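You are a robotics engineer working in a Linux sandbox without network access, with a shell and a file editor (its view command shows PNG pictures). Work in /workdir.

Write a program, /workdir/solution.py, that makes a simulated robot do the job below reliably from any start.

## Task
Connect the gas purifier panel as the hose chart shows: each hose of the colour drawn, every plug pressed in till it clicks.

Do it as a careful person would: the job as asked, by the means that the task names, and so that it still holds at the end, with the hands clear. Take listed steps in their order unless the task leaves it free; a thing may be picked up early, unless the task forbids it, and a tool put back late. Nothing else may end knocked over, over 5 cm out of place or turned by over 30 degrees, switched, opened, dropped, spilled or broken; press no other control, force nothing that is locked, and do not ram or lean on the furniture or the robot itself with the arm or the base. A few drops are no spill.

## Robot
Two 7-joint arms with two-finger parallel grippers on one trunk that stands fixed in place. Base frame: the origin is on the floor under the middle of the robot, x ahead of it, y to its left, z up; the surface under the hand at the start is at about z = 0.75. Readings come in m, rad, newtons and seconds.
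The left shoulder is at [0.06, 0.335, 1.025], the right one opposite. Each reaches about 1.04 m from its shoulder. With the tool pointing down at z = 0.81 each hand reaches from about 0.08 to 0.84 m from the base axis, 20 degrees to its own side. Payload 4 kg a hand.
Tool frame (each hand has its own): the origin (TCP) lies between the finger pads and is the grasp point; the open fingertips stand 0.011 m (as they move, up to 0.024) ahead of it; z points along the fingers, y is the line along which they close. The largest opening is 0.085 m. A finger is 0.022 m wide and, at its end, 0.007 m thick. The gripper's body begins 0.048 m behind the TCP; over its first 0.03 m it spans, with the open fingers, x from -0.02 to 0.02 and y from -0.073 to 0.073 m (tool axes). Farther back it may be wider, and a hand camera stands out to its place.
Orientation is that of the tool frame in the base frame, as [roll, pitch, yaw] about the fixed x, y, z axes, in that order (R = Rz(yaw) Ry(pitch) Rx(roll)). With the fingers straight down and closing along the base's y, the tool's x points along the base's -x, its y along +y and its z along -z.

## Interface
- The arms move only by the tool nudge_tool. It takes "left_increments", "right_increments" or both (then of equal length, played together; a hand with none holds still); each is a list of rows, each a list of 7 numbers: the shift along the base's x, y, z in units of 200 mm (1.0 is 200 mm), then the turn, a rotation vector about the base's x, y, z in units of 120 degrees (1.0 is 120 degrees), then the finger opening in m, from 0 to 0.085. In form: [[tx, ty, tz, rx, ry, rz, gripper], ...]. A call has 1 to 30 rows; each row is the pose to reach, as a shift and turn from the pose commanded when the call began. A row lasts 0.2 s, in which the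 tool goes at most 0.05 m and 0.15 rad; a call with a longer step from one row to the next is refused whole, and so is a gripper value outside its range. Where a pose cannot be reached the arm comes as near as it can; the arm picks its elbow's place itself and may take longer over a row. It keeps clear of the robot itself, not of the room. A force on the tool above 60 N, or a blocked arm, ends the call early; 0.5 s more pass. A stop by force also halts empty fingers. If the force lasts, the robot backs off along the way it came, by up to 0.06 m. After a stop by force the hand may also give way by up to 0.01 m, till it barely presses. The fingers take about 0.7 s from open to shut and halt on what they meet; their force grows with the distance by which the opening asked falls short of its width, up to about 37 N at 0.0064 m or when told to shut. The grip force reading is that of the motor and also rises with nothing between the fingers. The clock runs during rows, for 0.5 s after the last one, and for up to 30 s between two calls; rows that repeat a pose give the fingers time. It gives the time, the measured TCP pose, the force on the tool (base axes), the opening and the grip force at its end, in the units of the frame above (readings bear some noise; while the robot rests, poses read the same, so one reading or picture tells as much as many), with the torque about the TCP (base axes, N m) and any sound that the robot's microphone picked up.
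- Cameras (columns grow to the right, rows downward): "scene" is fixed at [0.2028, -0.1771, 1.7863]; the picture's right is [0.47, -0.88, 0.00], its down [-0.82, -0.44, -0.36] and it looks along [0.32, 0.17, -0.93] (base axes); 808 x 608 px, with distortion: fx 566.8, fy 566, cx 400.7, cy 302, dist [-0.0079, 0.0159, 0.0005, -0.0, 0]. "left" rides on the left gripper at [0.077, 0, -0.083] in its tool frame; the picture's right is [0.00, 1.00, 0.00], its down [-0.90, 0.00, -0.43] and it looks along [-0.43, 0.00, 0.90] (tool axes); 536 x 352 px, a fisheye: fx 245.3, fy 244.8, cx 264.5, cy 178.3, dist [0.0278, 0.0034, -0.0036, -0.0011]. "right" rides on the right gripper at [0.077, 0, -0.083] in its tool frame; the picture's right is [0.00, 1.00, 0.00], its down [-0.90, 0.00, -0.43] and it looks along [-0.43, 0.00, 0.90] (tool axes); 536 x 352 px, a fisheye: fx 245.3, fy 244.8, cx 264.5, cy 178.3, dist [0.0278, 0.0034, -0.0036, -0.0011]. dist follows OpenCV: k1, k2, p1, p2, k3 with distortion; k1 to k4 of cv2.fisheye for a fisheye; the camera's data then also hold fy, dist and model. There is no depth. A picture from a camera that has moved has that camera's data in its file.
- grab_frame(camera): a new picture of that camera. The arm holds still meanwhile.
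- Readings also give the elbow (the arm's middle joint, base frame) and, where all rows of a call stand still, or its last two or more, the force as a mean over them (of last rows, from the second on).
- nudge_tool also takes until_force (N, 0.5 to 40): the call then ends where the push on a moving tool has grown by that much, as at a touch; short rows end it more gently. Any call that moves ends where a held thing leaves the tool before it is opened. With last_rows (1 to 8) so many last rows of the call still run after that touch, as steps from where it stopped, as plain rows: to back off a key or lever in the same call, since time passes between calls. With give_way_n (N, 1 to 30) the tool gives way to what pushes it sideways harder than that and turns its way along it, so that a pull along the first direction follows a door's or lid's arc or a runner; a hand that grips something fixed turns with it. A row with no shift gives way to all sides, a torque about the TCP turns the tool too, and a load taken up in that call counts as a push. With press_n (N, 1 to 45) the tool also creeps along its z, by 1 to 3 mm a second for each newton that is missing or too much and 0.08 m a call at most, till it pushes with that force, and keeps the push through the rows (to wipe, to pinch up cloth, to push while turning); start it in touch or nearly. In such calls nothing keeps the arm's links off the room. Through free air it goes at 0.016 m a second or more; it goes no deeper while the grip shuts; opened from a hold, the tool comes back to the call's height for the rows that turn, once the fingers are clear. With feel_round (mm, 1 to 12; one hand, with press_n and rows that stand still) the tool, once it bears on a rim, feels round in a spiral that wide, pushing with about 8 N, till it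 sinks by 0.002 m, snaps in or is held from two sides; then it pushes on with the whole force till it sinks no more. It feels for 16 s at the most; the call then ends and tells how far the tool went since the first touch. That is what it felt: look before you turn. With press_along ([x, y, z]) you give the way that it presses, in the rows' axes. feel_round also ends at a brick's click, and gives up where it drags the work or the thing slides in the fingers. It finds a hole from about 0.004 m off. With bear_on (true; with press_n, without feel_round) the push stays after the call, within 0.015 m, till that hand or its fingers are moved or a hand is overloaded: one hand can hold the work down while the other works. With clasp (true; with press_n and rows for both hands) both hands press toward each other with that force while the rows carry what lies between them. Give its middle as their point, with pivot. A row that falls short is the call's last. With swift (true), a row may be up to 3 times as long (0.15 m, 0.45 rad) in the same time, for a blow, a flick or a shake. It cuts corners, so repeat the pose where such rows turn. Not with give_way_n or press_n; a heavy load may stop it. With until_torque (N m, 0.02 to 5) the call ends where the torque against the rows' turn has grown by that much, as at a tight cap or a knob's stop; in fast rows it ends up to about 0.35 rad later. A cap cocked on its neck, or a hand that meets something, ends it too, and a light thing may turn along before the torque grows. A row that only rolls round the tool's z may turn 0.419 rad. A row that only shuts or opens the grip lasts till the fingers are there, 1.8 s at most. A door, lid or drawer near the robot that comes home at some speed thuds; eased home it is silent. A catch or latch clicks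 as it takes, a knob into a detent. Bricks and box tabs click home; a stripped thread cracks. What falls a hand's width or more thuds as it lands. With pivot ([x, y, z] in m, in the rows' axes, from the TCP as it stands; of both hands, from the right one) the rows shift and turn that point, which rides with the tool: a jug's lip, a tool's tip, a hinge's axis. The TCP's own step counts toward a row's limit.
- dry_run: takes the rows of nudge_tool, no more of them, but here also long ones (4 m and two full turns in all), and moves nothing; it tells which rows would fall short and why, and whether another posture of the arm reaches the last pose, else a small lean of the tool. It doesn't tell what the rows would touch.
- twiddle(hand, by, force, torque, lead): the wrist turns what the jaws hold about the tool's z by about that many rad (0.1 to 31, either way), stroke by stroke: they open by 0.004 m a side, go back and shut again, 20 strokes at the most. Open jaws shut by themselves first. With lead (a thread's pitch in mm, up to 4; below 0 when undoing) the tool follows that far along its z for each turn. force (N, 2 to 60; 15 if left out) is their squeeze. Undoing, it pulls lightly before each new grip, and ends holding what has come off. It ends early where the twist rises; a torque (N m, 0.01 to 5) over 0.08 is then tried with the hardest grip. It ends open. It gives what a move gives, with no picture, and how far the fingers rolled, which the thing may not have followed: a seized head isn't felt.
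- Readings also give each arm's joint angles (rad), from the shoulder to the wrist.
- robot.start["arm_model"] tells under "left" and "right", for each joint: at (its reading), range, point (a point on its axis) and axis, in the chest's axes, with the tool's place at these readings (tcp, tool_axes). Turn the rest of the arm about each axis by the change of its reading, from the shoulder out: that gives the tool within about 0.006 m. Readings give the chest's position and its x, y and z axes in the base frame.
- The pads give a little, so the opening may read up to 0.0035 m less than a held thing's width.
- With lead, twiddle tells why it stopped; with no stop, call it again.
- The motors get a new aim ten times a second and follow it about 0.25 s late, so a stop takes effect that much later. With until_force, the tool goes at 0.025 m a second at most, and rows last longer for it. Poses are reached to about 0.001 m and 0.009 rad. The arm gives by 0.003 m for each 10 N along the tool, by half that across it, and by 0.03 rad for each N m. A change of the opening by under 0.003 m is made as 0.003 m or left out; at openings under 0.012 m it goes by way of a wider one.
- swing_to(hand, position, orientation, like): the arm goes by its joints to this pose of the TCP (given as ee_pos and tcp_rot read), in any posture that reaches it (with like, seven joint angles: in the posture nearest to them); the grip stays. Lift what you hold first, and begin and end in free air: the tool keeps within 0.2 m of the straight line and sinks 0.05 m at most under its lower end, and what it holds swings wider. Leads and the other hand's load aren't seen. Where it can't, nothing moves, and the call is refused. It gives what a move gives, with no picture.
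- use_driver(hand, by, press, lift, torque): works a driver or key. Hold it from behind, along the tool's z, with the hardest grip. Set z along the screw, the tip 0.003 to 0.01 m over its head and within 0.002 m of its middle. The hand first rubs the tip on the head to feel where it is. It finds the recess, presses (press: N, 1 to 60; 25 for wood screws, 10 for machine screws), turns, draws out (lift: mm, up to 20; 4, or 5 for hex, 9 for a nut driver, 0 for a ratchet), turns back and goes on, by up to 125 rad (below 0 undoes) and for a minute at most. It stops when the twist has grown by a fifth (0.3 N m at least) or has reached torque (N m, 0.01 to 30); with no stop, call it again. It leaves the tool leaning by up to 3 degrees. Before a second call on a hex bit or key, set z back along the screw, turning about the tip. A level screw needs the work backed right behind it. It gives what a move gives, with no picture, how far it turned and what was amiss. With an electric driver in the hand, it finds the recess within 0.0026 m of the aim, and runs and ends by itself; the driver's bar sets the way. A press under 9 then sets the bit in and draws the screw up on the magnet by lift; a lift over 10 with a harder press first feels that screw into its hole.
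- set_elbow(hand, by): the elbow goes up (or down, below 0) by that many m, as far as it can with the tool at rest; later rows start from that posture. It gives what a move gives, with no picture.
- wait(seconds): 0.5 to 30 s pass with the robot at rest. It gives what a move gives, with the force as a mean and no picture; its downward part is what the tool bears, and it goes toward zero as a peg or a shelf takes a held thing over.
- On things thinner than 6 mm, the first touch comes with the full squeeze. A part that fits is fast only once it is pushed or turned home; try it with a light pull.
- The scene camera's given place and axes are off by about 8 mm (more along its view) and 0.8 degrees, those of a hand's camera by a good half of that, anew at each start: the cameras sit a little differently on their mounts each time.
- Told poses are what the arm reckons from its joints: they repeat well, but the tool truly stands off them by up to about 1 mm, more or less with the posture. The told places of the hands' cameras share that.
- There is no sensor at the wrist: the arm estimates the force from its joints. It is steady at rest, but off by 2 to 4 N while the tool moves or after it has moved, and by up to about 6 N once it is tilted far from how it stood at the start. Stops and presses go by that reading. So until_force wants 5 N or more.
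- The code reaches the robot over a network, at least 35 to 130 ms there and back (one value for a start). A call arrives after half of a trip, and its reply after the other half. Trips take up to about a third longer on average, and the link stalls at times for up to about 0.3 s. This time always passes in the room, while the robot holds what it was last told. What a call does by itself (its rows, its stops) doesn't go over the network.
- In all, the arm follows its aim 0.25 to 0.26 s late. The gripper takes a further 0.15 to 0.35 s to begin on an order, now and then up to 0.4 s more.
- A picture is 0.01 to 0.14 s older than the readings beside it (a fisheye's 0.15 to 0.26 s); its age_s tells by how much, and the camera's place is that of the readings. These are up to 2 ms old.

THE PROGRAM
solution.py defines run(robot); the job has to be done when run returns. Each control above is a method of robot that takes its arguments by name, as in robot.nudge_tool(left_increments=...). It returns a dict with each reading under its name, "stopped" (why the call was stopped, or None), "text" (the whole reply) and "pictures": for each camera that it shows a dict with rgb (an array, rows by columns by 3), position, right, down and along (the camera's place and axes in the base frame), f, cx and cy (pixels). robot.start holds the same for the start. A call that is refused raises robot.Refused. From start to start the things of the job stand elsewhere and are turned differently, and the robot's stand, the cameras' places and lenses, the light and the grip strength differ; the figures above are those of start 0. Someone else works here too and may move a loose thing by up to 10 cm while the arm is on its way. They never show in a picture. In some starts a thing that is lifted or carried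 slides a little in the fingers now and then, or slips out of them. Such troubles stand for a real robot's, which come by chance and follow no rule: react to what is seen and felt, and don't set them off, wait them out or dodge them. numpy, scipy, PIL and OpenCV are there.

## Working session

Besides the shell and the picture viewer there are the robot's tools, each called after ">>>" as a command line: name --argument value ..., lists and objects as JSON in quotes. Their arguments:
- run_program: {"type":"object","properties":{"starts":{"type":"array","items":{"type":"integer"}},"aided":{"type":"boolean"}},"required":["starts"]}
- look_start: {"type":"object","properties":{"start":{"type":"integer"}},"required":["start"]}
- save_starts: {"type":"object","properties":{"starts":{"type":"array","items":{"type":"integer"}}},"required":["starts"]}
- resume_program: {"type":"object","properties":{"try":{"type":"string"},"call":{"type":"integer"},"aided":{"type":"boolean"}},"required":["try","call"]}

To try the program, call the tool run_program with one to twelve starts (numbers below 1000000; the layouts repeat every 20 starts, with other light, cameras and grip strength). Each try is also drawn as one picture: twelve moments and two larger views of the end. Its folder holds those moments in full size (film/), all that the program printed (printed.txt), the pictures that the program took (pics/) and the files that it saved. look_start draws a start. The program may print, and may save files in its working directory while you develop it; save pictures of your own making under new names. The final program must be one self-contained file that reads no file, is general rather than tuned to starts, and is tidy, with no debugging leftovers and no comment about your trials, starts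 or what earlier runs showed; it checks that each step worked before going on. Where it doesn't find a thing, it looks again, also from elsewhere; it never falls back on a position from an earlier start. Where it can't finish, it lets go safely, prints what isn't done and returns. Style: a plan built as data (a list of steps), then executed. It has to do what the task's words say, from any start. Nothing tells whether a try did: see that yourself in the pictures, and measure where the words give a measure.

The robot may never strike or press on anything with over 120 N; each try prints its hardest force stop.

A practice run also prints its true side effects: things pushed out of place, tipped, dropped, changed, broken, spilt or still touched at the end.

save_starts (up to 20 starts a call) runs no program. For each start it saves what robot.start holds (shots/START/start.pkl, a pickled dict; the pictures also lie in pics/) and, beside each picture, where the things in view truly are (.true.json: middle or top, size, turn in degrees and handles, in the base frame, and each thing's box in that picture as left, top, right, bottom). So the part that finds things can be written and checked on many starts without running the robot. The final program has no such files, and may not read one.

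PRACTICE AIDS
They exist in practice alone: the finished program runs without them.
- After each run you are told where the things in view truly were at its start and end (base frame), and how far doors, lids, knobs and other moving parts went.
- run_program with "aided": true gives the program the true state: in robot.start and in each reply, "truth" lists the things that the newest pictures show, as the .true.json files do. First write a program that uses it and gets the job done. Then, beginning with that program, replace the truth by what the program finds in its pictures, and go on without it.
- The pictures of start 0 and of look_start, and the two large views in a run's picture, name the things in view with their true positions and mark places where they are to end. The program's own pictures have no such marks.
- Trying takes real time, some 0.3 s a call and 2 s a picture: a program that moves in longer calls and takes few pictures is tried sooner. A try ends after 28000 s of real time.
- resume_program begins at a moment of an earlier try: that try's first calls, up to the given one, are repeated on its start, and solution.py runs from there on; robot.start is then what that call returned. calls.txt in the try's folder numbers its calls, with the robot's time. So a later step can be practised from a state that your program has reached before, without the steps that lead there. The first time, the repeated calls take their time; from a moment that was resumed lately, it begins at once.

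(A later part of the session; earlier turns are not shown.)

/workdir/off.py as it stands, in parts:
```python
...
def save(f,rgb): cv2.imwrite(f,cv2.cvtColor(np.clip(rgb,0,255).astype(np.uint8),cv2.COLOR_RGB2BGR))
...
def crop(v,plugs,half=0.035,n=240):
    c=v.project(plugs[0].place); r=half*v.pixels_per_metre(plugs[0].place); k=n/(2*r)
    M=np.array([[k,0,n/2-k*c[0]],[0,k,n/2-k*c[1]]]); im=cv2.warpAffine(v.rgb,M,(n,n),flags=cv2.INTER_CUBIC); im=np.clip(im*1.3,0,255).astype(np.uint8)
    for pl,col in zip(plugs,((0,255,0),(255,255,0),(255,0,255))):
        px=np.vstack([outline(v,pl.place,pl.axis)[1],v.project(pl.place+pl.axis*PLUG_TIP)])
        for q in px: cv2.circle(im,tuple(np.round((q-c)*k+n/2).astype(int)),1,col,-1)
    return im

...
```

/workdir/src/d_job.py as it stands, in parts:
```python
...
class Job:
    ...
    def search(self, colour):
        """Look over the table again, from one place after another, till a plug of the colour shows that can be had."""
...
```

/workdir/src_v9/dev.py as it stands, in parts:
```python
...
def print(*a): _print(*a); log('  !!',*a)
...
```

>>> run_program --starts '[207,214,217,219,208,200,201,202,203,204]'

```text
start 207: the program ran to its end; ended at 1070 s after 553 calls; force stops 0; side effects: none; picture: runs/051_start207/film.png
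truly, at the start (base frame, m): brown gas hose middle [0.656, 0.189, 0.753]; brown hose plug middle [0.58, 0.228, 0.757], turned -104.0 degrees; brown hose plug middle [0.571, 0.19, 0.757], turned -104.0 degrees; brown gas hose middle [0.636, -0.373, 0.753]; brown hose plug middle [0.573, -0.315, 0.757], turned -119.0 degrees; brown hose plug middle [0.553, -0.35, 0.757], turned -119.0 degrees; brown gas hose middle [0.807, -0.386, 0.753]; brown hose plug middle [0.75, -0.322, 0.757], turned -125.0 degrees; brown hose plug middle [0.727, -0.355, 0.757], turned -125.0 degrees; red gas hose middle [0.532, 0.287, 0.753]; red hose plug middle [0.448, 0.299, 0.757], turned -85.0 degrees; red hose plug middle [0.451, 0.259, 0.757], turned -85.0 degrees; red gas hose middle [0.729, -0.186, 0.753]; red hose plug middle [0.673, -0.127, 0.757], turned -90.0 degrees; red hose plug middle [0.673, -0.167, 0.757], turned -90.0 degrees; blue gas hose middle [0.789, 0.25, 0.753]
truly, at the end (base frame, m): brown gas hose middle [0.596, -0.042, 0.84]; brown hose plug middle [0.59, 0.049, 0.801], turned 160.0 degrees; brown hose plug middle [0.542, -0.108, 0.801], turned -34.0 degrees; brown gas hose middle [0.6, 0.076, 0.837]; brown hose plug middle [0.576, 0.121, 0.801], turned -142.0 degrees; brown hose plug middle [0.538, 0.048, 0.801], turned -20.0 degrees; brown gas hose middle [0.553, -0.146, 0.846]; brown hose plug middle [0.584, -0.179, 0.801], turned 2.0 degrees; brown hose plug middle [0.594, -0.107, 0.801], turned -149.0 degrees; red gas hose middle [0.464, -0.152, 0.877]; red hose plug middle [0.518, -0.181, 0.801], turned 46.0 degrees; red hose plug middle [0.438, -0.111, 0.801], turned -139.0 degrees; red gas hose middle [0.488, 0.049, 0.861]; red hose plug middle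 [0.511, 0.119, 0.801], turned -146.0 degrees; red hose plug middle [0.435, 0.046, 0.801], turned -110.0 degrees; blue gas hose middle [0.501, 0.084, 0.838]
OXYGEN OUT to CARRIER: the brown plug gave way to the hand
OXYGEN OUT to CARRIER: the brown plug gave way to the hand
OXYGEN IN to MOISTURE OUT: a hand did not get to its place (out of reach)
CARBON OUT to FUEL: the red plug gave way to the hand

start 214: the program ran to its end; ended at 1244 s after 659 calls; force stops 0; side effects: none; picture: runs/051_start214/film.png
truly, at the start (base frame, m): brown gas hose middle [0.608, 0.283, 0.753]; brown hose plug middle [0.523, 0.27, 0.757], turned -68.0 degrees; brown hose plug middle [0.538, 0.233, 0.757], turned -68.0 degrees; brown gas hose middle [0.59, -0.312, 0.753]; brown hose plug middle [0.509, -0.283, 0.757], turned -96.0 degrees; brown hose plug middle [0.505, -0.323, 0.757], turned -96.0 degrees; brown gas hose middle [0.82, -0.313, 0.753]; brown hose plug middle [0.742, -0.278, 0.757], turned -101.0 degrees; brown hose plug middle [0.735, -0.317, 0.757], turned -101.0 degrees; red gas hose middle [0.447, 0.355, 0.753]; red hose plug middle [0.362, 0.335, 0.757], turned -58.0 degrees; red hose plug middle [0.383, 0.301, 0.757], turned -58.0 degrees; red gas hose middle [0.776, -0.188, 0.753]; red hose plug middle [0.708, -0.132, 0.757], turned -96.0 degrees; red hose plug middle [0.703, -0.172, 0.757], turned -97.0 degrees; blue gas hose middle [0.786, 0.293, 0.753]
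truly, at the end (base frame, m): brown gas hose middle [0.577, 0.137, 0.88]; brown hose plug middle [0.566, 0.094, 0.801], turned -30.0 degrees; brown hose plug middle [0.607, 0.166, 0.801], turned -180.0 degrees; brown gas hose middle [0.574, 0.021, 0.865]; brown hose plug middle [0.564, -0.062, 0.801], turned -9.0 degrees; brown hose plug middle [0.618, 0.094, 0.801], turned 172.0 degrees; brown gas hose middle [0.571, -0.101, 0.839]; brown hose plug middle [0.603, -0.134, 0.801], turned -18.0 degrees; brown hose plug middle [0.615, -0.062, 0.801], turned -137.0 degrees; red gas hose middle [0.494, 0.147, 0.875]; red hose plug middle [0.462, 0.096, 0.801], turned -45.0 degrees; red hose plug middle [0.541, 0.167, 0.801], turned 121.0 degrees; red gas hose middle [0.532, -0.081, 0.854]; red hose plug middle [0.46, -0.06, 0.801], turned -69.0 degrees; red hose plug middle [0.537, -0.133, 0.801], turned -30.0 degrees; blue gas hose middle [0.464, 0.131, 0.835]
OXYGEN OUT to CARRIER: the brown plug gave way to the hand
OXYGEN IN to MOISTURE OUT: the brown plug gave way to the hand
HELIUM to MOISTURE IN: the brown plug gave way to the hand
DUST OUT to FLAME: the blue plug gave way to the hand
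HYDROGEN to CARBON IN: the red plug gave way to the hand

start 217: the program ran to its end; ended at 1068 s after 563 calls; force stops 0; side effects: none; picture: runs/051_start217/film.png
truly, at the start (base frame, m): brown gas hose middle [0.571, 0.31, 0.753]; brown hose plug middle [0.488, 0.331, 0.757], turned -91.0 degrees; brown hose plug middle [0.488, 0.292, 0.757], turned -91.0 degrees; brown gas hose middle [0.648, -0.266, 0.753]; brown hose plug middle [0.579, -0.215, 0.758], turned -113.0 degrees; brown hose plug middle [0.564, -0.253, 0.757], turned -113.0 degrees; brown gas hose middle [0.739, -0.254, 0.754]; brown hose plug middle [0.659, -0.223, 0.757], turned -98.0 degrees; brown hose plug middle [0.654, -0.263, 0.758], turned -98.0 degrees; red gas hose middle [0.508, 0.362, 0.753]; red hose plug middle [0.434, 0.399, 0.757], turned -108.0 degrees; red hose plug middle [0.421, 0.361, 0.757], turned -108.0 degrees; red gas hose middle [0.756, -0.173, 0.753]; red hose plug middle [0.677, -0.141, 0.757], turned -99.0 degrees; red hose plug middle [0.67, -0.18, 0.757], turned -99.0 degrees; blue gas hose middle [0.754, 0.369, 0.753]
truly, at the end (base frame, m): brown gas hose middle [0.648, -0.059, 0.848]; brown hose plug middle [0.616, -0.009, 0.801], turned -160.0 degrees; brown hose plug middle [0.597, -0.08, 0.801], turned -43.0 degrees; brown gas hose middle [0.627, 0.064, 0.835]; brown hose plug middle [0.63, 0.146, 0.801], turned -148.0 degrees; brown hose plug middle [0.564, -0.004, 0.801], turned 13.0 degrees; brown gas hose middle [0.588, 0.193, 0.833]; brown hose plug middle [0.625, 0.219, 0.801], turned 178.0 degrees; brown hose plug middle [0.578, 0.151, 0.801], turned -51.0 degrees; red gas hose middle [0.541, 0.161, 0.845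]; red hose plug middle [0.559, 0.225, 0.801], turned 120.0 degrees; red hose plug middle [0.475, 0.161, 0.801], turned -73.0 degrees; red gas hose middle [0.524, -0.006, 0.843]; red hose plug middle [0.461, 0.005, 0.801], turned -111.0 degrees; red hose plug middle [0.532, -0.074, 0.801], turned 54.0 degrees; blue gas hose middle [0.548, 0.192, 0.843]
HELIUM to MOISTURE IN: something is in the way of the fingers
HELIUM to MOISTURE IN: the brown plug is no longer where it was
HELIUM to MOISTURE IN: something is in the way of the fingers
HELIUM to MOISTURE IN: something is in the way of the fingers
HELIUM to MOISTURE IN: no brown plug lies free
DUST OUT to FLAME: the blue plug gave way to the hand

start 219: the program ran to its end; ended at 1256 s after 676 calls; force stops 0; side effects: none; picture: runs/051_start219/film.png
truly, at the start (base frame, m): brown gas hose middle [0.501, 0.241, 0.753]; brown hose plug middle [0.424, 0.277, 0.757], turned -102.0 degrees; brown hose plug middle [0.416, 0.238, 0.757], turned -102.0 degrees; brown gas hose middle [0.471, -0.167, 0.753]; brown hose plug middle [0.412, -0.104, 0.757], turned -124.0 degrees; brown hose plug middle [0.39, -0.137, 0.757], turned -124.0 degrees; brown gas hose middle [0.855, -0.253, 0.755]; brown hose plug middle [0.773, -0.228, 0.758], turned -93.0 degrees; brown hose plug middle [0.771, -0.268, 0.757], turned -94.0 degrees; red gas hose middle [0.695, 0.379, 0.753]; red hose plug middle [0.615, 0.411, 0.757], turned -99.0 degrees; red hose plug middle [0.61, 0.371, 0.757], turned -99.0 degrees; red gas hose middle [0.78, -0.225, 0.753]; red hose plug middle [0.698, -0.203, 0.757], turned -91.0 degrees; red hose plug middle [0.697, -0.243, 0.757], turned -91.0 degrees; blue gas hose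 middle [0.81, 0.344, 0.753]
truly, at the end (base frame, m): brown gas hose middle [0.667, 0.05, 0.852]; brown hose plug middle [0.663, 0.141, 0.801], turned -148.0 degrees; brown hose plug middle [0.61, -0.015, 0.801], turned -41.0 degrees; brown gas hose middle [0.623, 0.175, 0.88]; brown hose plug middle [0.611, 0.141, 0.801], turned -43.0 degrees; brown hose plug middle [0.651, 0.213, 0.801], turned 171.0 degrees; brown gas hose middle [0.696, -0.043, 0.834]; brown hose plug middle [0.662, -0.015, 0.801], turned -110.0 degrees; brown hose plug middle [0.65, -0.087, 0.801], turned 34.0 degrees; red gas hose middle [0.537, 0.186, 0.877]; red hose plug middle [0.507, 0.142, 0.801], turned -44.0 degrees; red hose plug middle [0.585, 0.213, 0.801], turned 161.0 degrees; red gas hose middle [0.57, -0.021, 0.841]; red hose plug middle [0.506, -0.014, 0.801], turned -104.0 degrees; red hose plug middle [0.584, -0.087, 0.801], turned 51.0 degrees; blue gas hose middle [0.511, 0.174, 0.866]
HELIUM to MOISTURE IN: the brown plug gave way to the hand
HELIUM to MOISTURE IN: the brown plug gave way to the hand
DUST OUT to FLAME: the blue plug is no longer where it was
DUST OUT to FLAME: the blue plug gave way to the hand
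DUST OUT to FLAME: the plug did not click into DUST OUT
HYDROGEN to CARBON IN: the red plug gave way to the hand

start 208: the program ran to its end; ended at 1026 s after 528 calls; force stops 0; side effects: none; picture: runs/051_start208/film.png
truly, at the start (base frame, m): brown gas hose middle [0.631, 0.252, 0.753]; brown hose plug middle [0.549, 0.274, 0.757], turned -91.0 degrees; brown hose plug middle [0.548, 0.234, 0.757], turned -92.0 degrees; brown gas hose middle [0.486, -0.142, 0.753]; brown hose plug middle [0.402, -0.157, 0.757], turned -67.0 degrees; brown hose plug middle [0.418, -0.194, 0.757], turned -67.0 degrees; brown gas hose middle [0.829, -0.291, 0.753]; brown hose plug middle [0.744, -0.282, 0.757], turned -82.0 degrees; brown hose plug middle [0.75, -0.322, 0.757], turned -83.0 degrees; red gas hose middle [0.535, 0.305, 0.753]; red hose plug middle [0.453, 0.326, 0.757], turned -94.0 degrees; red hose plug middle [0.451, 0.286, 0.757], turned -94.0 degrees; red gas hose middle [0.848, -0.217, 0.753]; red hose plug middle [0.764, -0.2, 0.757], turned -87.0 degrees; red hose plug middle [0.766, -0.24, 0.757], turned -88.0 degrees; blue gas hose middle [0.787, 0.297, 0.753]
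truly, at the end (base frame, m): brown gas hose middle [0.68, 0.014, 0.842]; brown hose plug middle [0.676, 0.104, 0.801], turned 163.0 degrees; brown hose plug middle [0.624, -0.052, 0.801], turned -36.0 degrees; brown gas hose middle [0.686, 0.136, 0.841]; brown hose plug middle [0.663, 0.176, 0.801], turned -145.0 degrees; brown hose plug middle [0.624, 0.104, 0.801], turned -20.0 degrees; brown gas hose middle [0.711, -0.079, 0.835]; brown hose plug middle [0.676, -0.052, 0.801], turned -108.0 degrees; brown hose plug middle [0.665, -0.124, 0.801], turned 28.0 degrees; red gas hose middle [0.583, 0.108, 0.836]; red hose plug middle [0.597, 0.175, 0.801], turned 135.0 degrees; red hose plug middle [0.519, 0.103, 0.801], turned -74.0 degrees; red gas hose middle [0.586, -0.07, 0.844]; red hose plug middle [0.52, -0.053, 0.801], turned -104.0 degrees; red hose plug middle [0.598, -0.125, 0.801], turned 58.0 degrees; blue gas hose middle [0.588, 0.139, 0.832]
OXYGEN OUT to CARRIER: the brown plug hangs aslant

start 200: the program ran to its end; ended at 925 s after 480 calls; force stops 0; side effects: none; picture: runs/051_start200/film.png
truly, at the start (base frame, m): brown gas hose middle [0.609, 0.26, 0.753]; brown hose plug middle [0.526, 0.28, 0.757], turned -90.0 degrees; brown hose plug middle [0.526, 0.24, 0.757], turned -90.0 degrees; brown gas hose middle [0.501, -0.184, 0.753]; brown hose plug middle [0.416, -0.17, 0.757], turned -86.0 degrees; brown hose plug middle [0.419, -0.21, 0.757], turned -87.0 degrees; brown gas hose middle [0.839, -0.278, 0.753]; brown hose plug middle [0.754, -0.275, 0.757], turned -78.0 degrees; brown hose plug middle [0.762, -0.314, 0.757], turned -79.0 degrees; red gas hose middle [0.7, 0.315, 0.753]; red hose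 plug middle [0.623, 0.347, 0.757], turned -102.0 degrees; red hose plug middle [0.614, 0.308, 0.757], turned -103.0 degrees; red gas hose middle [0.844, -0.198, 0.753]; red hose plug middle [0.762, -0.167, 0.757], turned -89.0 degrees; red hose plug middle [0.763, -0.207, 0.757], turned -89.0 degrees; blue gas hose middle [0.818, 0.298, 0.753]
truly, at the end (base frame, m): brown gas hose middle [0.672, 0.012, 0.838]; brown hose plug middle [0.675, 0.103, 0.801], turned 151.0 degrees; brown hose plug middle [0.613, -0.049, 0.801], turned -38.0 degrees; brown gas hose middle [0.686, 0.13, 0.841]; brown hose plug middle [0.667, 0.176, 0.801], turned -148.0 degrees; brown hose plug middle [0.623, 0.106, 0.801], turned -23.0 degrees; brown gas hose middle [0.698, -0.081, 0.838]; brown hose plug middle [0.664, -0.053, 0.801], turned -104.0 degrees; brown hose plug middle [0.648, -0.124, 0.801], turned 13.0 degrees; red gas hose middle [0.585, 0.114, 0.843]; red hose plug middle [0.601, 0.18, 0.801], turned 120.0 degrees; red hose plug middle [0.519, 0.113, 0.801], turned -75.0 degrees; red gas hose middle [0.576, -0.067, 0.846]; red hose plug middle [0.509, -0.042, 0.801], turned -117.0 degrees; red hose plug middle [0.582, -0.119, 0.801], turned 46.0 degrees; blue gas hose middle [0.542, 0.149, 0.88]

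start 201: the program ran to its end; ended at 1060 s after 576 calls; force stops 0; side effects: none; picture: runs/051_start201/film.png
truly, at the start (base frame, m): brown gas hose middle [0.453, 0.1, 0.753]; brown hose plug middle [0.384, 0.151, 0.757], turned -113.0 degrees; brown hose plug middle [0.368, 0.114, 0.757], turned -113.0 degrees; brown gas hose middle [0.64, -0.283, 0.753]; brown hose plug middle [0.588, -0.277, 0.757], turned -88.0 degrees; brown hose plug middle [0.589, -0.316, 0.757], turned -88.0 degrees; brown gas hose middle [0.815, -0.264, 0.753]; brown hose plug middle [0.73, -0.274, 0.757], turned -71.0 degrees; brown hose plug middle [0.744, -0.311, 0.757], turned -70.0 degrees; red gas hose middle [0.474, 0.287, 0.753]; red hose plug middle [0.406, 0.339, 0.757], turned -114.0 degrees; red hose plug middle [0.39, 0.303, 0.757], turned -115.0 degrees; red gas hose middle [0.731, -0.237, 0.753]; red hose plug middle [0.647, -0.226, 0.757], turned -84.0 degrees; red hose plug middle [0.651, -0.265, 0.757], turned -84.0 degrees; blue gas hose middle [0.74, 0.292, 0.753]
truly, at the end (base frame, m): brown gas hose middle [0.673, 0.121, 0.838]; brown hose plug middle [0.659, 0.182, 0.801], turned 157.0 degrees; brown hose plug middle [0.617, 0.111, 0.801], turned -77.0 degrees; brown gas hose middle [0.67, 0.032, 0.84]; brown hose plug middle [0.669, 0.11, 0.801], turned -157.0 degrees; brown hose plug middle [0.613, -0.044, 0.801], turned -14.0 degrees; brown gas hose middle [0.702, -0.083, 0.848]; brown hose plug middle [0.665, -0.046, 0.801], turned -110.0 degrees; brown hose plug middle [0.651, -0.118, 0.801], turned -88.0 degrees; red gas hose middle [0.577, 0.116, 0.837]; red hose plug middle [0.593, 0.184, 0.801], turned 120.0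 degrees; red hose plug middle [0.513, 0.114, 0.801], turned -76.0 degrees; red gas hose middle [0.531, -0.097, 0.861]; red hose plug middle [0.585, -0.116, 0.801], turned -57.0 degrees; red hose plug middle [0.509, -0.042, 0.801], turned -166.0 degrees; blue gas hose middle [0.583, 0.148, 0.831]
HELIUM to MOISTURE IN: a hand did not get to its place (out of reach)
CARBON OUT to FUEL: the red plug gave way to the hand
CARBON OUT to FUEL: the red plug gave way to the hand
CARBON OUT to FUEL: the red plug gave way to the hand

start 202: the program ran to its end; ended at 1059 s after 567 calls; force stops 0; side effects: none; picture: runs/051_start202/film.png
truly, at the start (base frame, m): brown gas hose middle [0.423, 0.17, 0.753]; brown hose plug middle [0.347, 0.208, 0.758], turned -102.0 degrees; brown hose plug middle [0.338, 0.169, 0.758], turned -104.0 degrees; brown gas hose middle [0.443, -0.239, 0.753]; brown hose plug middle [0.363, -0.208, 0.757], turned -98.0 degrees; brown hose plug middle [0.358, -0.248, 0.757], turned -98.0 degrees; brown gas hose middle [0.807, -0.288, 0.753]; brown hose plug middle [0.729, -0.254, 0.757], turned -100.0 degrees; brown hose plug middle [0.722, -0.293, 0.757], turned -101.0 degrees; red gas hose middle [0.471, 0.329, 0.753]; red hose plug middle [0.391, 0.3, 0.757], turned -56.0 degrees; red hose plug middle [0.413, 0.266, 0.757], turned -56.0 degrees; red gas hose middle [0.75, -0.225, 0.753]; red hose plug middle [0.67, -0.205, 0.757], turned -98.0 degrees; red hose plug middle [0.664, -0.244, 0.757], turned -99.0 degrees; blue gas hose middle [0.827, 0.273, 0.787]
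truly, at the end (base frame, m): brown gas hose middle [0.533, 0.157, 0.86]; brown hose plug middle [0.531, 0.096, 0.801], turned -37.0 degrees; brown hose plug middle [0.569, 0.17, 0.801], turned -156.0 degrees; brown gas hose middle [0.548, 0.023, 0.867]; brown hose plug middle [0.537, -0.06, 0.801], turned -2.0 degrees; brown hose plug middle [0.583, 0.098, 0.801], turned 171.0 degrees; brown gas hose middle [0.625, -0.084, 0.835]; brown hose plug middle [0.589, -0.058, 0.801], turned -102.0 degrees; brown hose plug middle [0.579, -0.13, 0.801], turned 23.0 degrees; red gas hose middle [0.453, 0.143, 0.875]; red hose plug middle [0.428, 0.093, 0.801], turned -32.0 degrees; red hose plug middle [0.503, 0.167, 0.801], turned 150.0 degrees; red gas hose middle [0.495, -0.066, 0.849]; red hose plug middle [0.433, -0.063, 0.801], turned -77.0 degrees; red hose plug middle [0.513, -0.132, 0.801], turned 36.0 degrees; blue gas hose middle [0.456, 0.131, 0.88]
OXYGEN IN to MOISTURE OUT: the brown plug gave way to the hand
HELIUM to MOISTURE IN: the brown plug gave way to the hand
AIR to DUST IN: the blue plug gave way to the hand
HYDROGEN to CARBON IN: the red plug gave way to the hand

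start 203: the program ran to its end; ended at 916 s after 490 calls; force stops 0; side effects: none; picture: runs/051_start203/film.png
truly, at the start (base frame, m): brown gas hose middle [0.526, 0.02, 0.753]; brown hose plug middle [0.466, 0.08, 0.758], turned -122.0 degrees; brown hose plug middle [0.445, 0.047, 0.757], turned -122.0 degrees; brown gas hose middle [0.543, -0.324, 0.753]; brown hose plug middle [0.464, -0.356, 0.757], turned -54.0 degrees; brown hose plug middle [0.487, -0.389, 0.757], turned -54.0 degrees; brown gas hose middle [0.791, -0.391, 0.753]; brown hose plug middle [0.707, -0.376, 0.758], turned -86.0 degrees; brown hose plug middle [0.709, -0.416, 0.757], turned -87.0 degrees; red gas hose middle [0.627, 0.192, 0.753]; red hose plug middle [0.558, 0.243, 0.757], turned -113.0 degrees; red hose plug middle [0.543, 0.207, 0.757], turned -114.0 degrees; red gas hose middle [0.815, -0.302, 0.753]; red hose plug middle [0.73, -0.291, 0.757], turned -81.0 degrees; red hose plug middle [0.735, -0.331, 0.757], turned -82.0 degrees; blue gas hose middle [0.789, 0.174, 0.753]
truly, at the end (base frame, m): brown gas hose middle [0.634, 0.042, 0.85]; brown hose plug middle [0.65, 0.004, 0.801], turned 26.0 degrees; brown hose plug middle [0.691, 0.075, 0.801], turned -175.0 degrees; brown gas hose middle [0.704, -0.08, 0.835]; brown hose plug middle [0.702, 0.003, 0.801], turned -146.0 degrees; brown hose plug middle [0.647, -0.152, 0.801], turned 21.0 degrees; brown gas hose middle [0.658, -0.192, 0.843]; brown hose plug middle [0.686, -0.225, 0.801], turned 1.0 degrees; brown hose plug middle [0.699, -0.153, 0.801], turned -151.0 degrees; red gas hose middle [0.609, 0.012, 0.857]; red hose plug middle [0.625, 0.076, 0.801], turned 124.0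 degrees; red hose plug middle [0.545, 0.005, 0.801], turned -77.0 degrees; red gas hose middle [0.607, -0.156, 0.847]; red hose plug middle [0.543, -0.151, 0.801], turned -104.0 degrees; red hose plug middle [0.62, -0.224, 0.801], turned 48.0 degrees; blue gas hose middle [0.613, 0.037, 0.852]
OXYGEN OUT to CARRIER: the brown plug gave way to the hand

start 204: the program ran to its end; ended at 959 s after 495 calls; force stops 0; side effects: none; picture: runs/051_start204/film.png
truly, at the start (base frame, m): brown gas hose middle [0.505, 0.245, 0.753]; brown hose plug middle [0.426, 0.278, 0.757], turned -99.0 degrees; brown hose plug middle [0.419, 0.238, 0.757], turned -100.0 degrees; brown gas hose middle [0.641, -0.284, 0.753]; brown hose plug middle [0.566, -0.265, 0.757], turned -91.0 degrees; brown hose plug middle [0.564, -0.305, 0.757], turned -92.0 degrees; brown gas hose middle [0.776, -0.3, 0.753]; brown hose plug middle [0.693, -0.28, 0.757], turned -90.0 degrees; brown hose plug middle [0.693, -0.32, 0.757], turned -90.0 degrees; red gas hose middle [0.473, 0.33, 0.753]; red hose plug middle [0.392, 0.358, 0.757], turned -96.0 degrees; red hose plug middle [0.388, 0.319, 0.757], turned -96.0 degrees; red gas hose middle [0.744, -0.203, 0.753]; red hose plug middle [0.667, -0.165, 0.757], turned -103.0 degrees; red hose plug middle [0.659, -0.204, 0.757], turned -103.0 degrees; blue gas hose middle [0.792, 0.307, 0.753]
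truly, at the end (base frame, m): brown gas hose middle [0.598, 0.103, 0.837]; brown hose plug middle [0.583, 0.164, 0.801], turned 152.0 degrees; brown hose plug middle [0.542, 0.093, 0.801], turned -76.0 degrees; brown gas hose middle [0.598, 0.013, 0.83]; brown hose plug middle [0.594, 0.092, 0.801], turned -153.0 degrees; brown hose plug middle [0.541, -0.063, 0.801], turned 40.0 degrees; brown gas hose middle [0.628, -0.091, 0.838]; brown hose plug middle [0.592, -0.064, 0.801], turned -101.0 degrees; brown hose plug middle [0.58, -0.136, 0.801], turned 12.0 degrees; red gas hose middle [0.503, 0.097, 0.841]; red hose plug middle [0.517, 0.165, 0.801], turned 122.0 degrees; red hose plug middle [0.438, 0.094, 0.801], turned -75.0 degrees; red gas hose middle [0.502, -0.069, 0.844]; red hose plug middle [0.437, -0.062, 0.801], turned -101.0 degrees; red hose plug middle [0.513, -0.135, 0.801], turned 55.0 degrees; blue gas hose middle [0.502, 0.107, 0.835]
OXYGEN IN to MOISTURE OUT: the brown plug gave way to the hand
```

```bash
cd /workdir; ls runs/051_start207 runs/051_start207/film; ls runs/051_start207/pics | tail -6; python3 -c "
from PIL import Image
import glob
for f in sorted(glob.glob('runs/051_start207/film/*'))[-3:]+['runs/051_start207/film.png']: print(f,Image.open(f).size)"
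```

```text
runs/051_start207:
calls.txt
film
film.png
pics
printed.txt
solution.py

runs/051_start207/film:
00_0s.png
01_56s.png
02_87s.png
03_132s.png
04_188s.png
05_251s.png
06_355s.png
07_444s.png
08_616s.png
09_845s.png
10_938s.png
11_1070s.png
601_right.json
601_right.png
603_left.json
603_left.png
604_right.json
604_right.png
runs/051_start207/film/09_845s.png (640, 400)
runs/051_start207/film/10_938s.png (640, 400)
runs/051_start207/film/11_1070s.png (640, 400)
runs/051_start207/film.png (1280, 1000)
```

View /workdir/runs/051_start219/film.png

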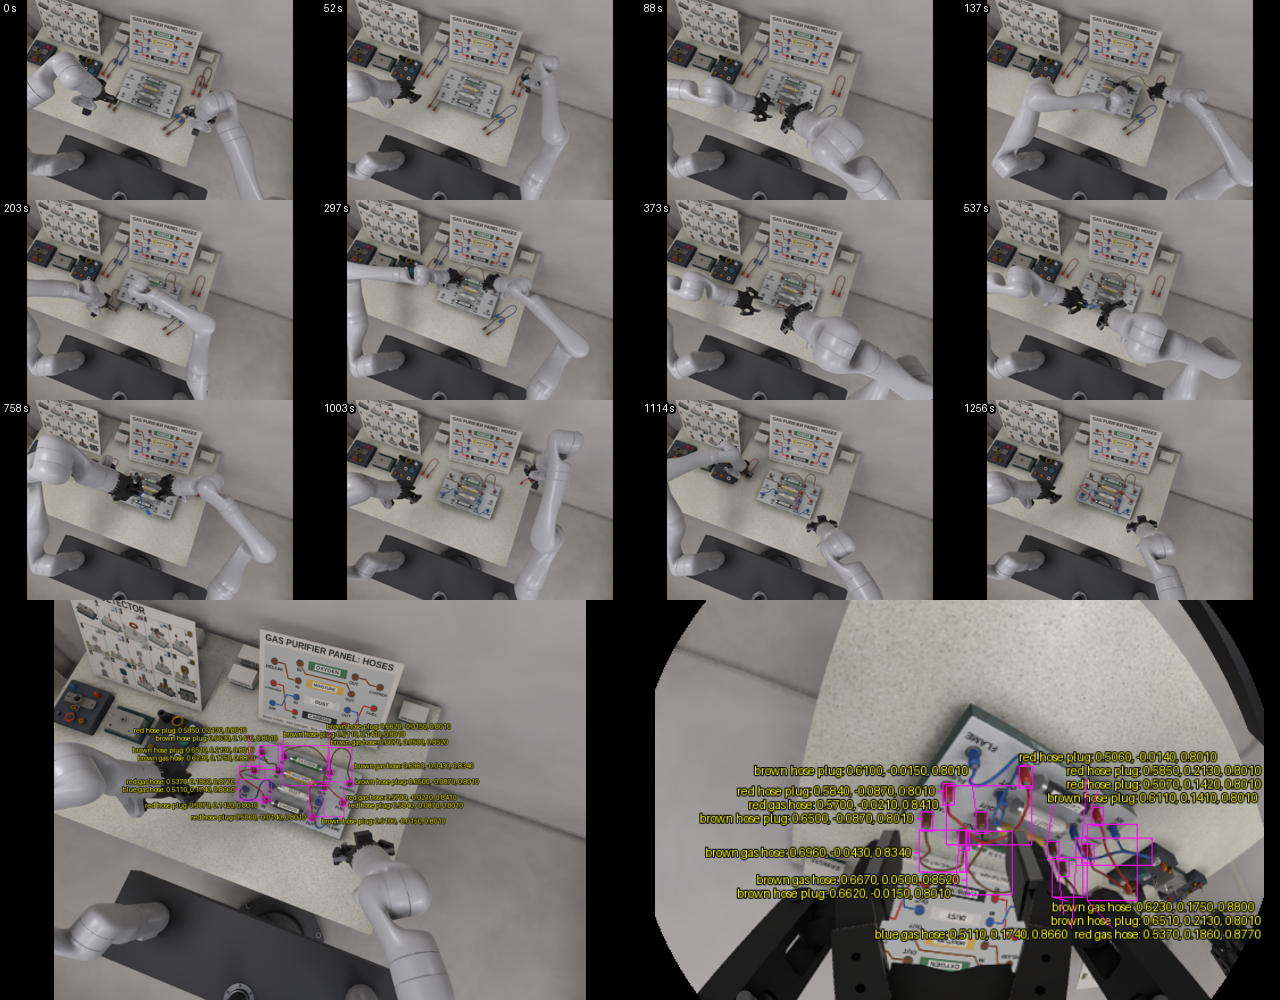

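```bash
cd /workdir && cat > ends.py <<'E'
import sys,glob,re
from PIL import Image,ImageDraw
run=sys.argv[1]; ds=sorted(glob.glob(f'runs/{run}_start*'))
for part,chunk in enumerate([ds[i:i+4] for i in range(0,len(ds),4)]):
    M=Image.new('RGB',(2*720,len(chunk)*400))
    for k,d in enumerate(chunk):
        for j,h in enumerate(('left','right')):
            fs=sorted(glob.glob(f'{d}/pics/*_{h}.png'),key=lambda f:int(re.search(r'(\d+)_[a-z]+\.png',f).group(1)))
            im=Image.open(fs[-1]).convert('RGB')
            box=(150,20,510,220) if h=='left' else (26,20,386,220)
            im=im.crop(box).resize((720,400),Image.LANCZOS); ImageDraw.Draw(im).text((4,4),d[-8:]+h,fill='yellow')
            M.paste(im,(720*j,400*k))
    M.save(f'v/end{part}.png')
print(len(ds))
E
python3 ends.py 051
```

```text
10
```

View /workdir/v/end0.png

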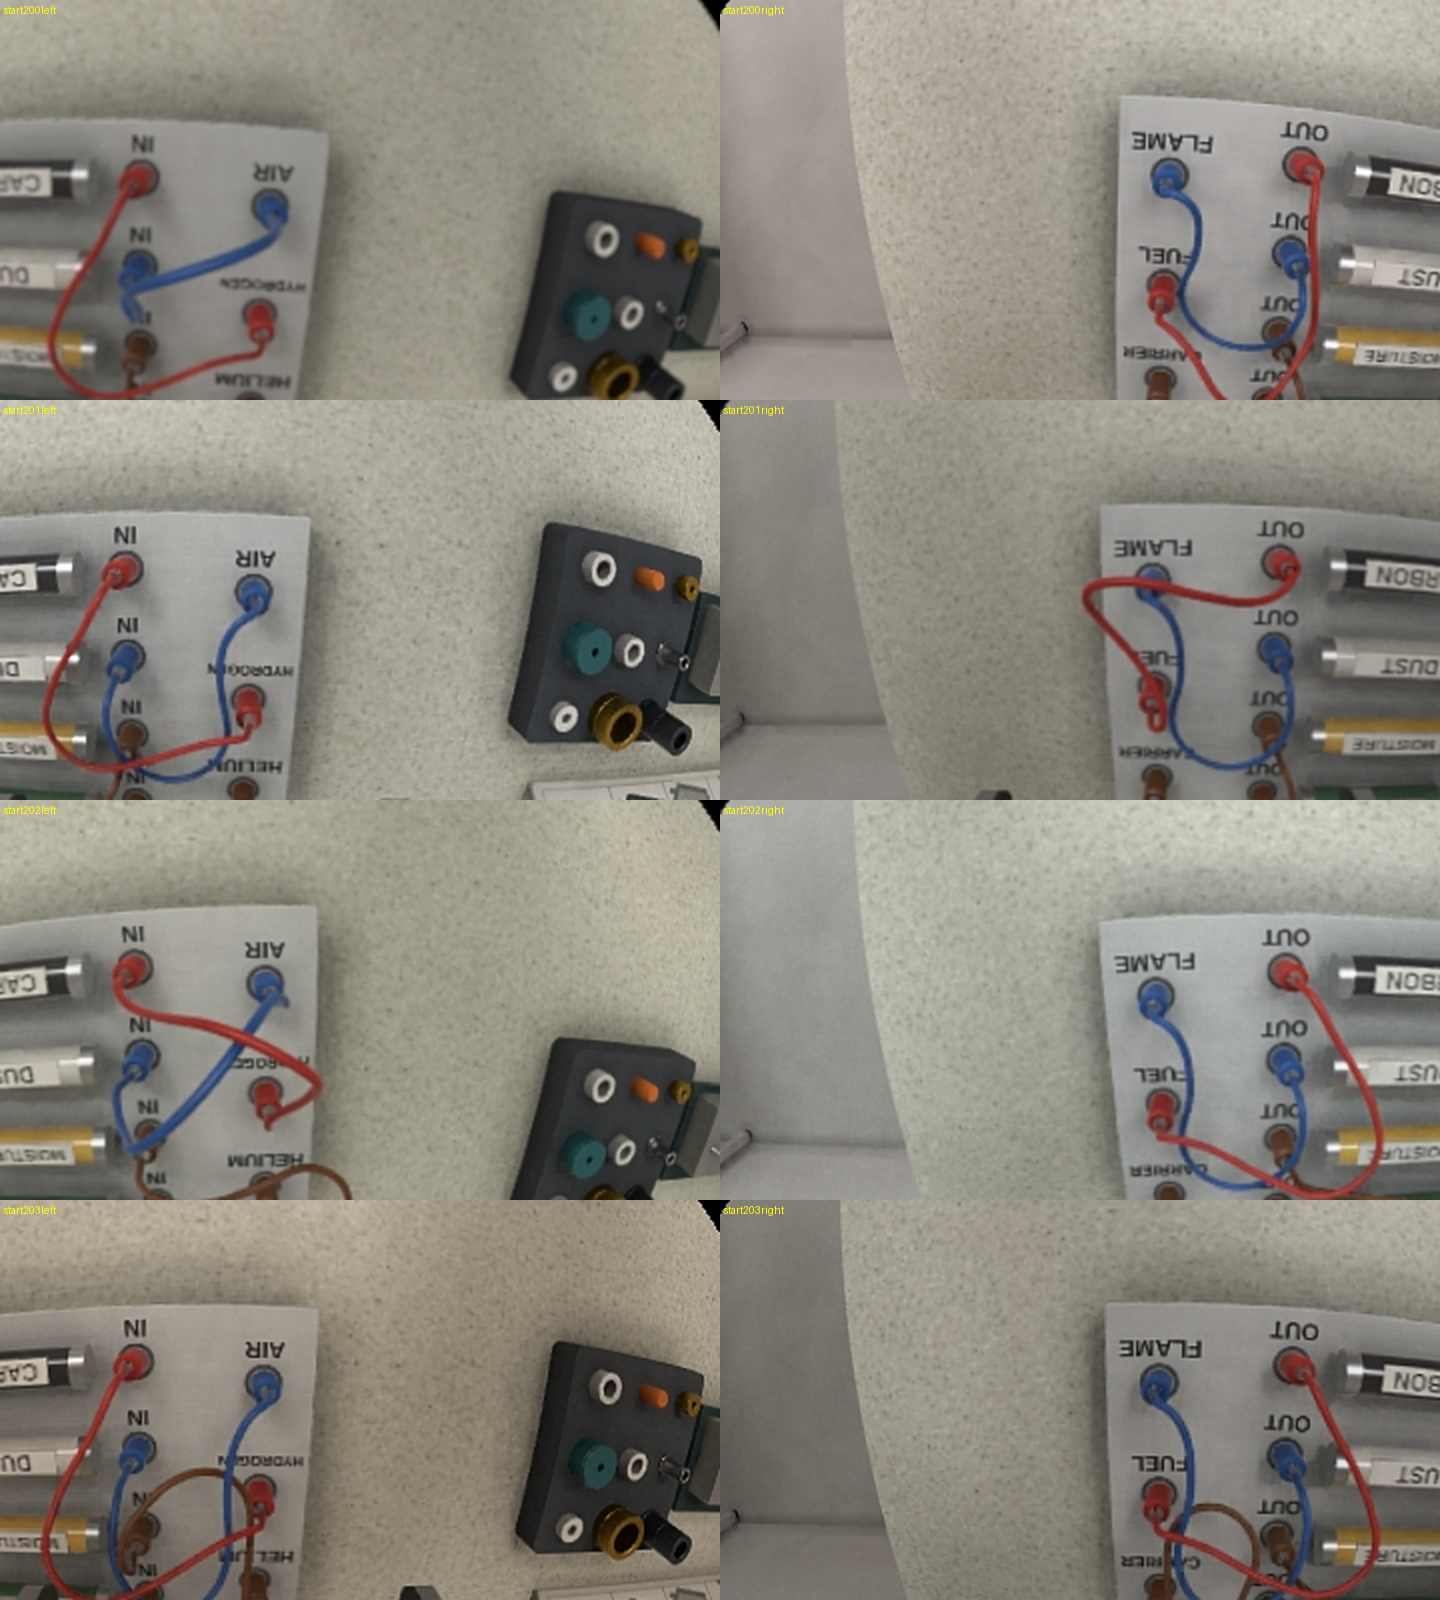

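```bash
cd /workdir && cat > ends.py <<'E'
import sys,glob,re
from PIL import Image,ImageDraw
run=sys.argv[1]; ds=sorted(glob.glob(f'runs/{run}_start*'))
W,H=380,390
M=Image.new('RGB',(4*W,(len(ds)+1)//2*H))
for k,d in enumerate(ds):
    for j,h in enumerate(('right','left')):
        fs=sorted(glob.glob(f'{d}/pics/*_{h}.png'),key=lambda f:int(re.search(r'(\d+)_[a-z]+\.png',f).group(1)))
        im=Image.open(fs[-1]).convert('RGB')
        box=(150,60,340,255) if h=='left' else (196,60,386,255)
        im=im.crop(box).resize((W,H),Image.LANCZOS); ImageDraw.Draw(im).text((4,4),d[-8:]+h,fill='yellow')
        M.paste(im,(W*(2*(k%2)+j),H*(k//2)))
M.resize((M.width*4//5,M.height*4//5),Image.LANCZOS).save('v/end.png')
print(len(ds))
E
python3 ends.py 051
```

```text
10
```

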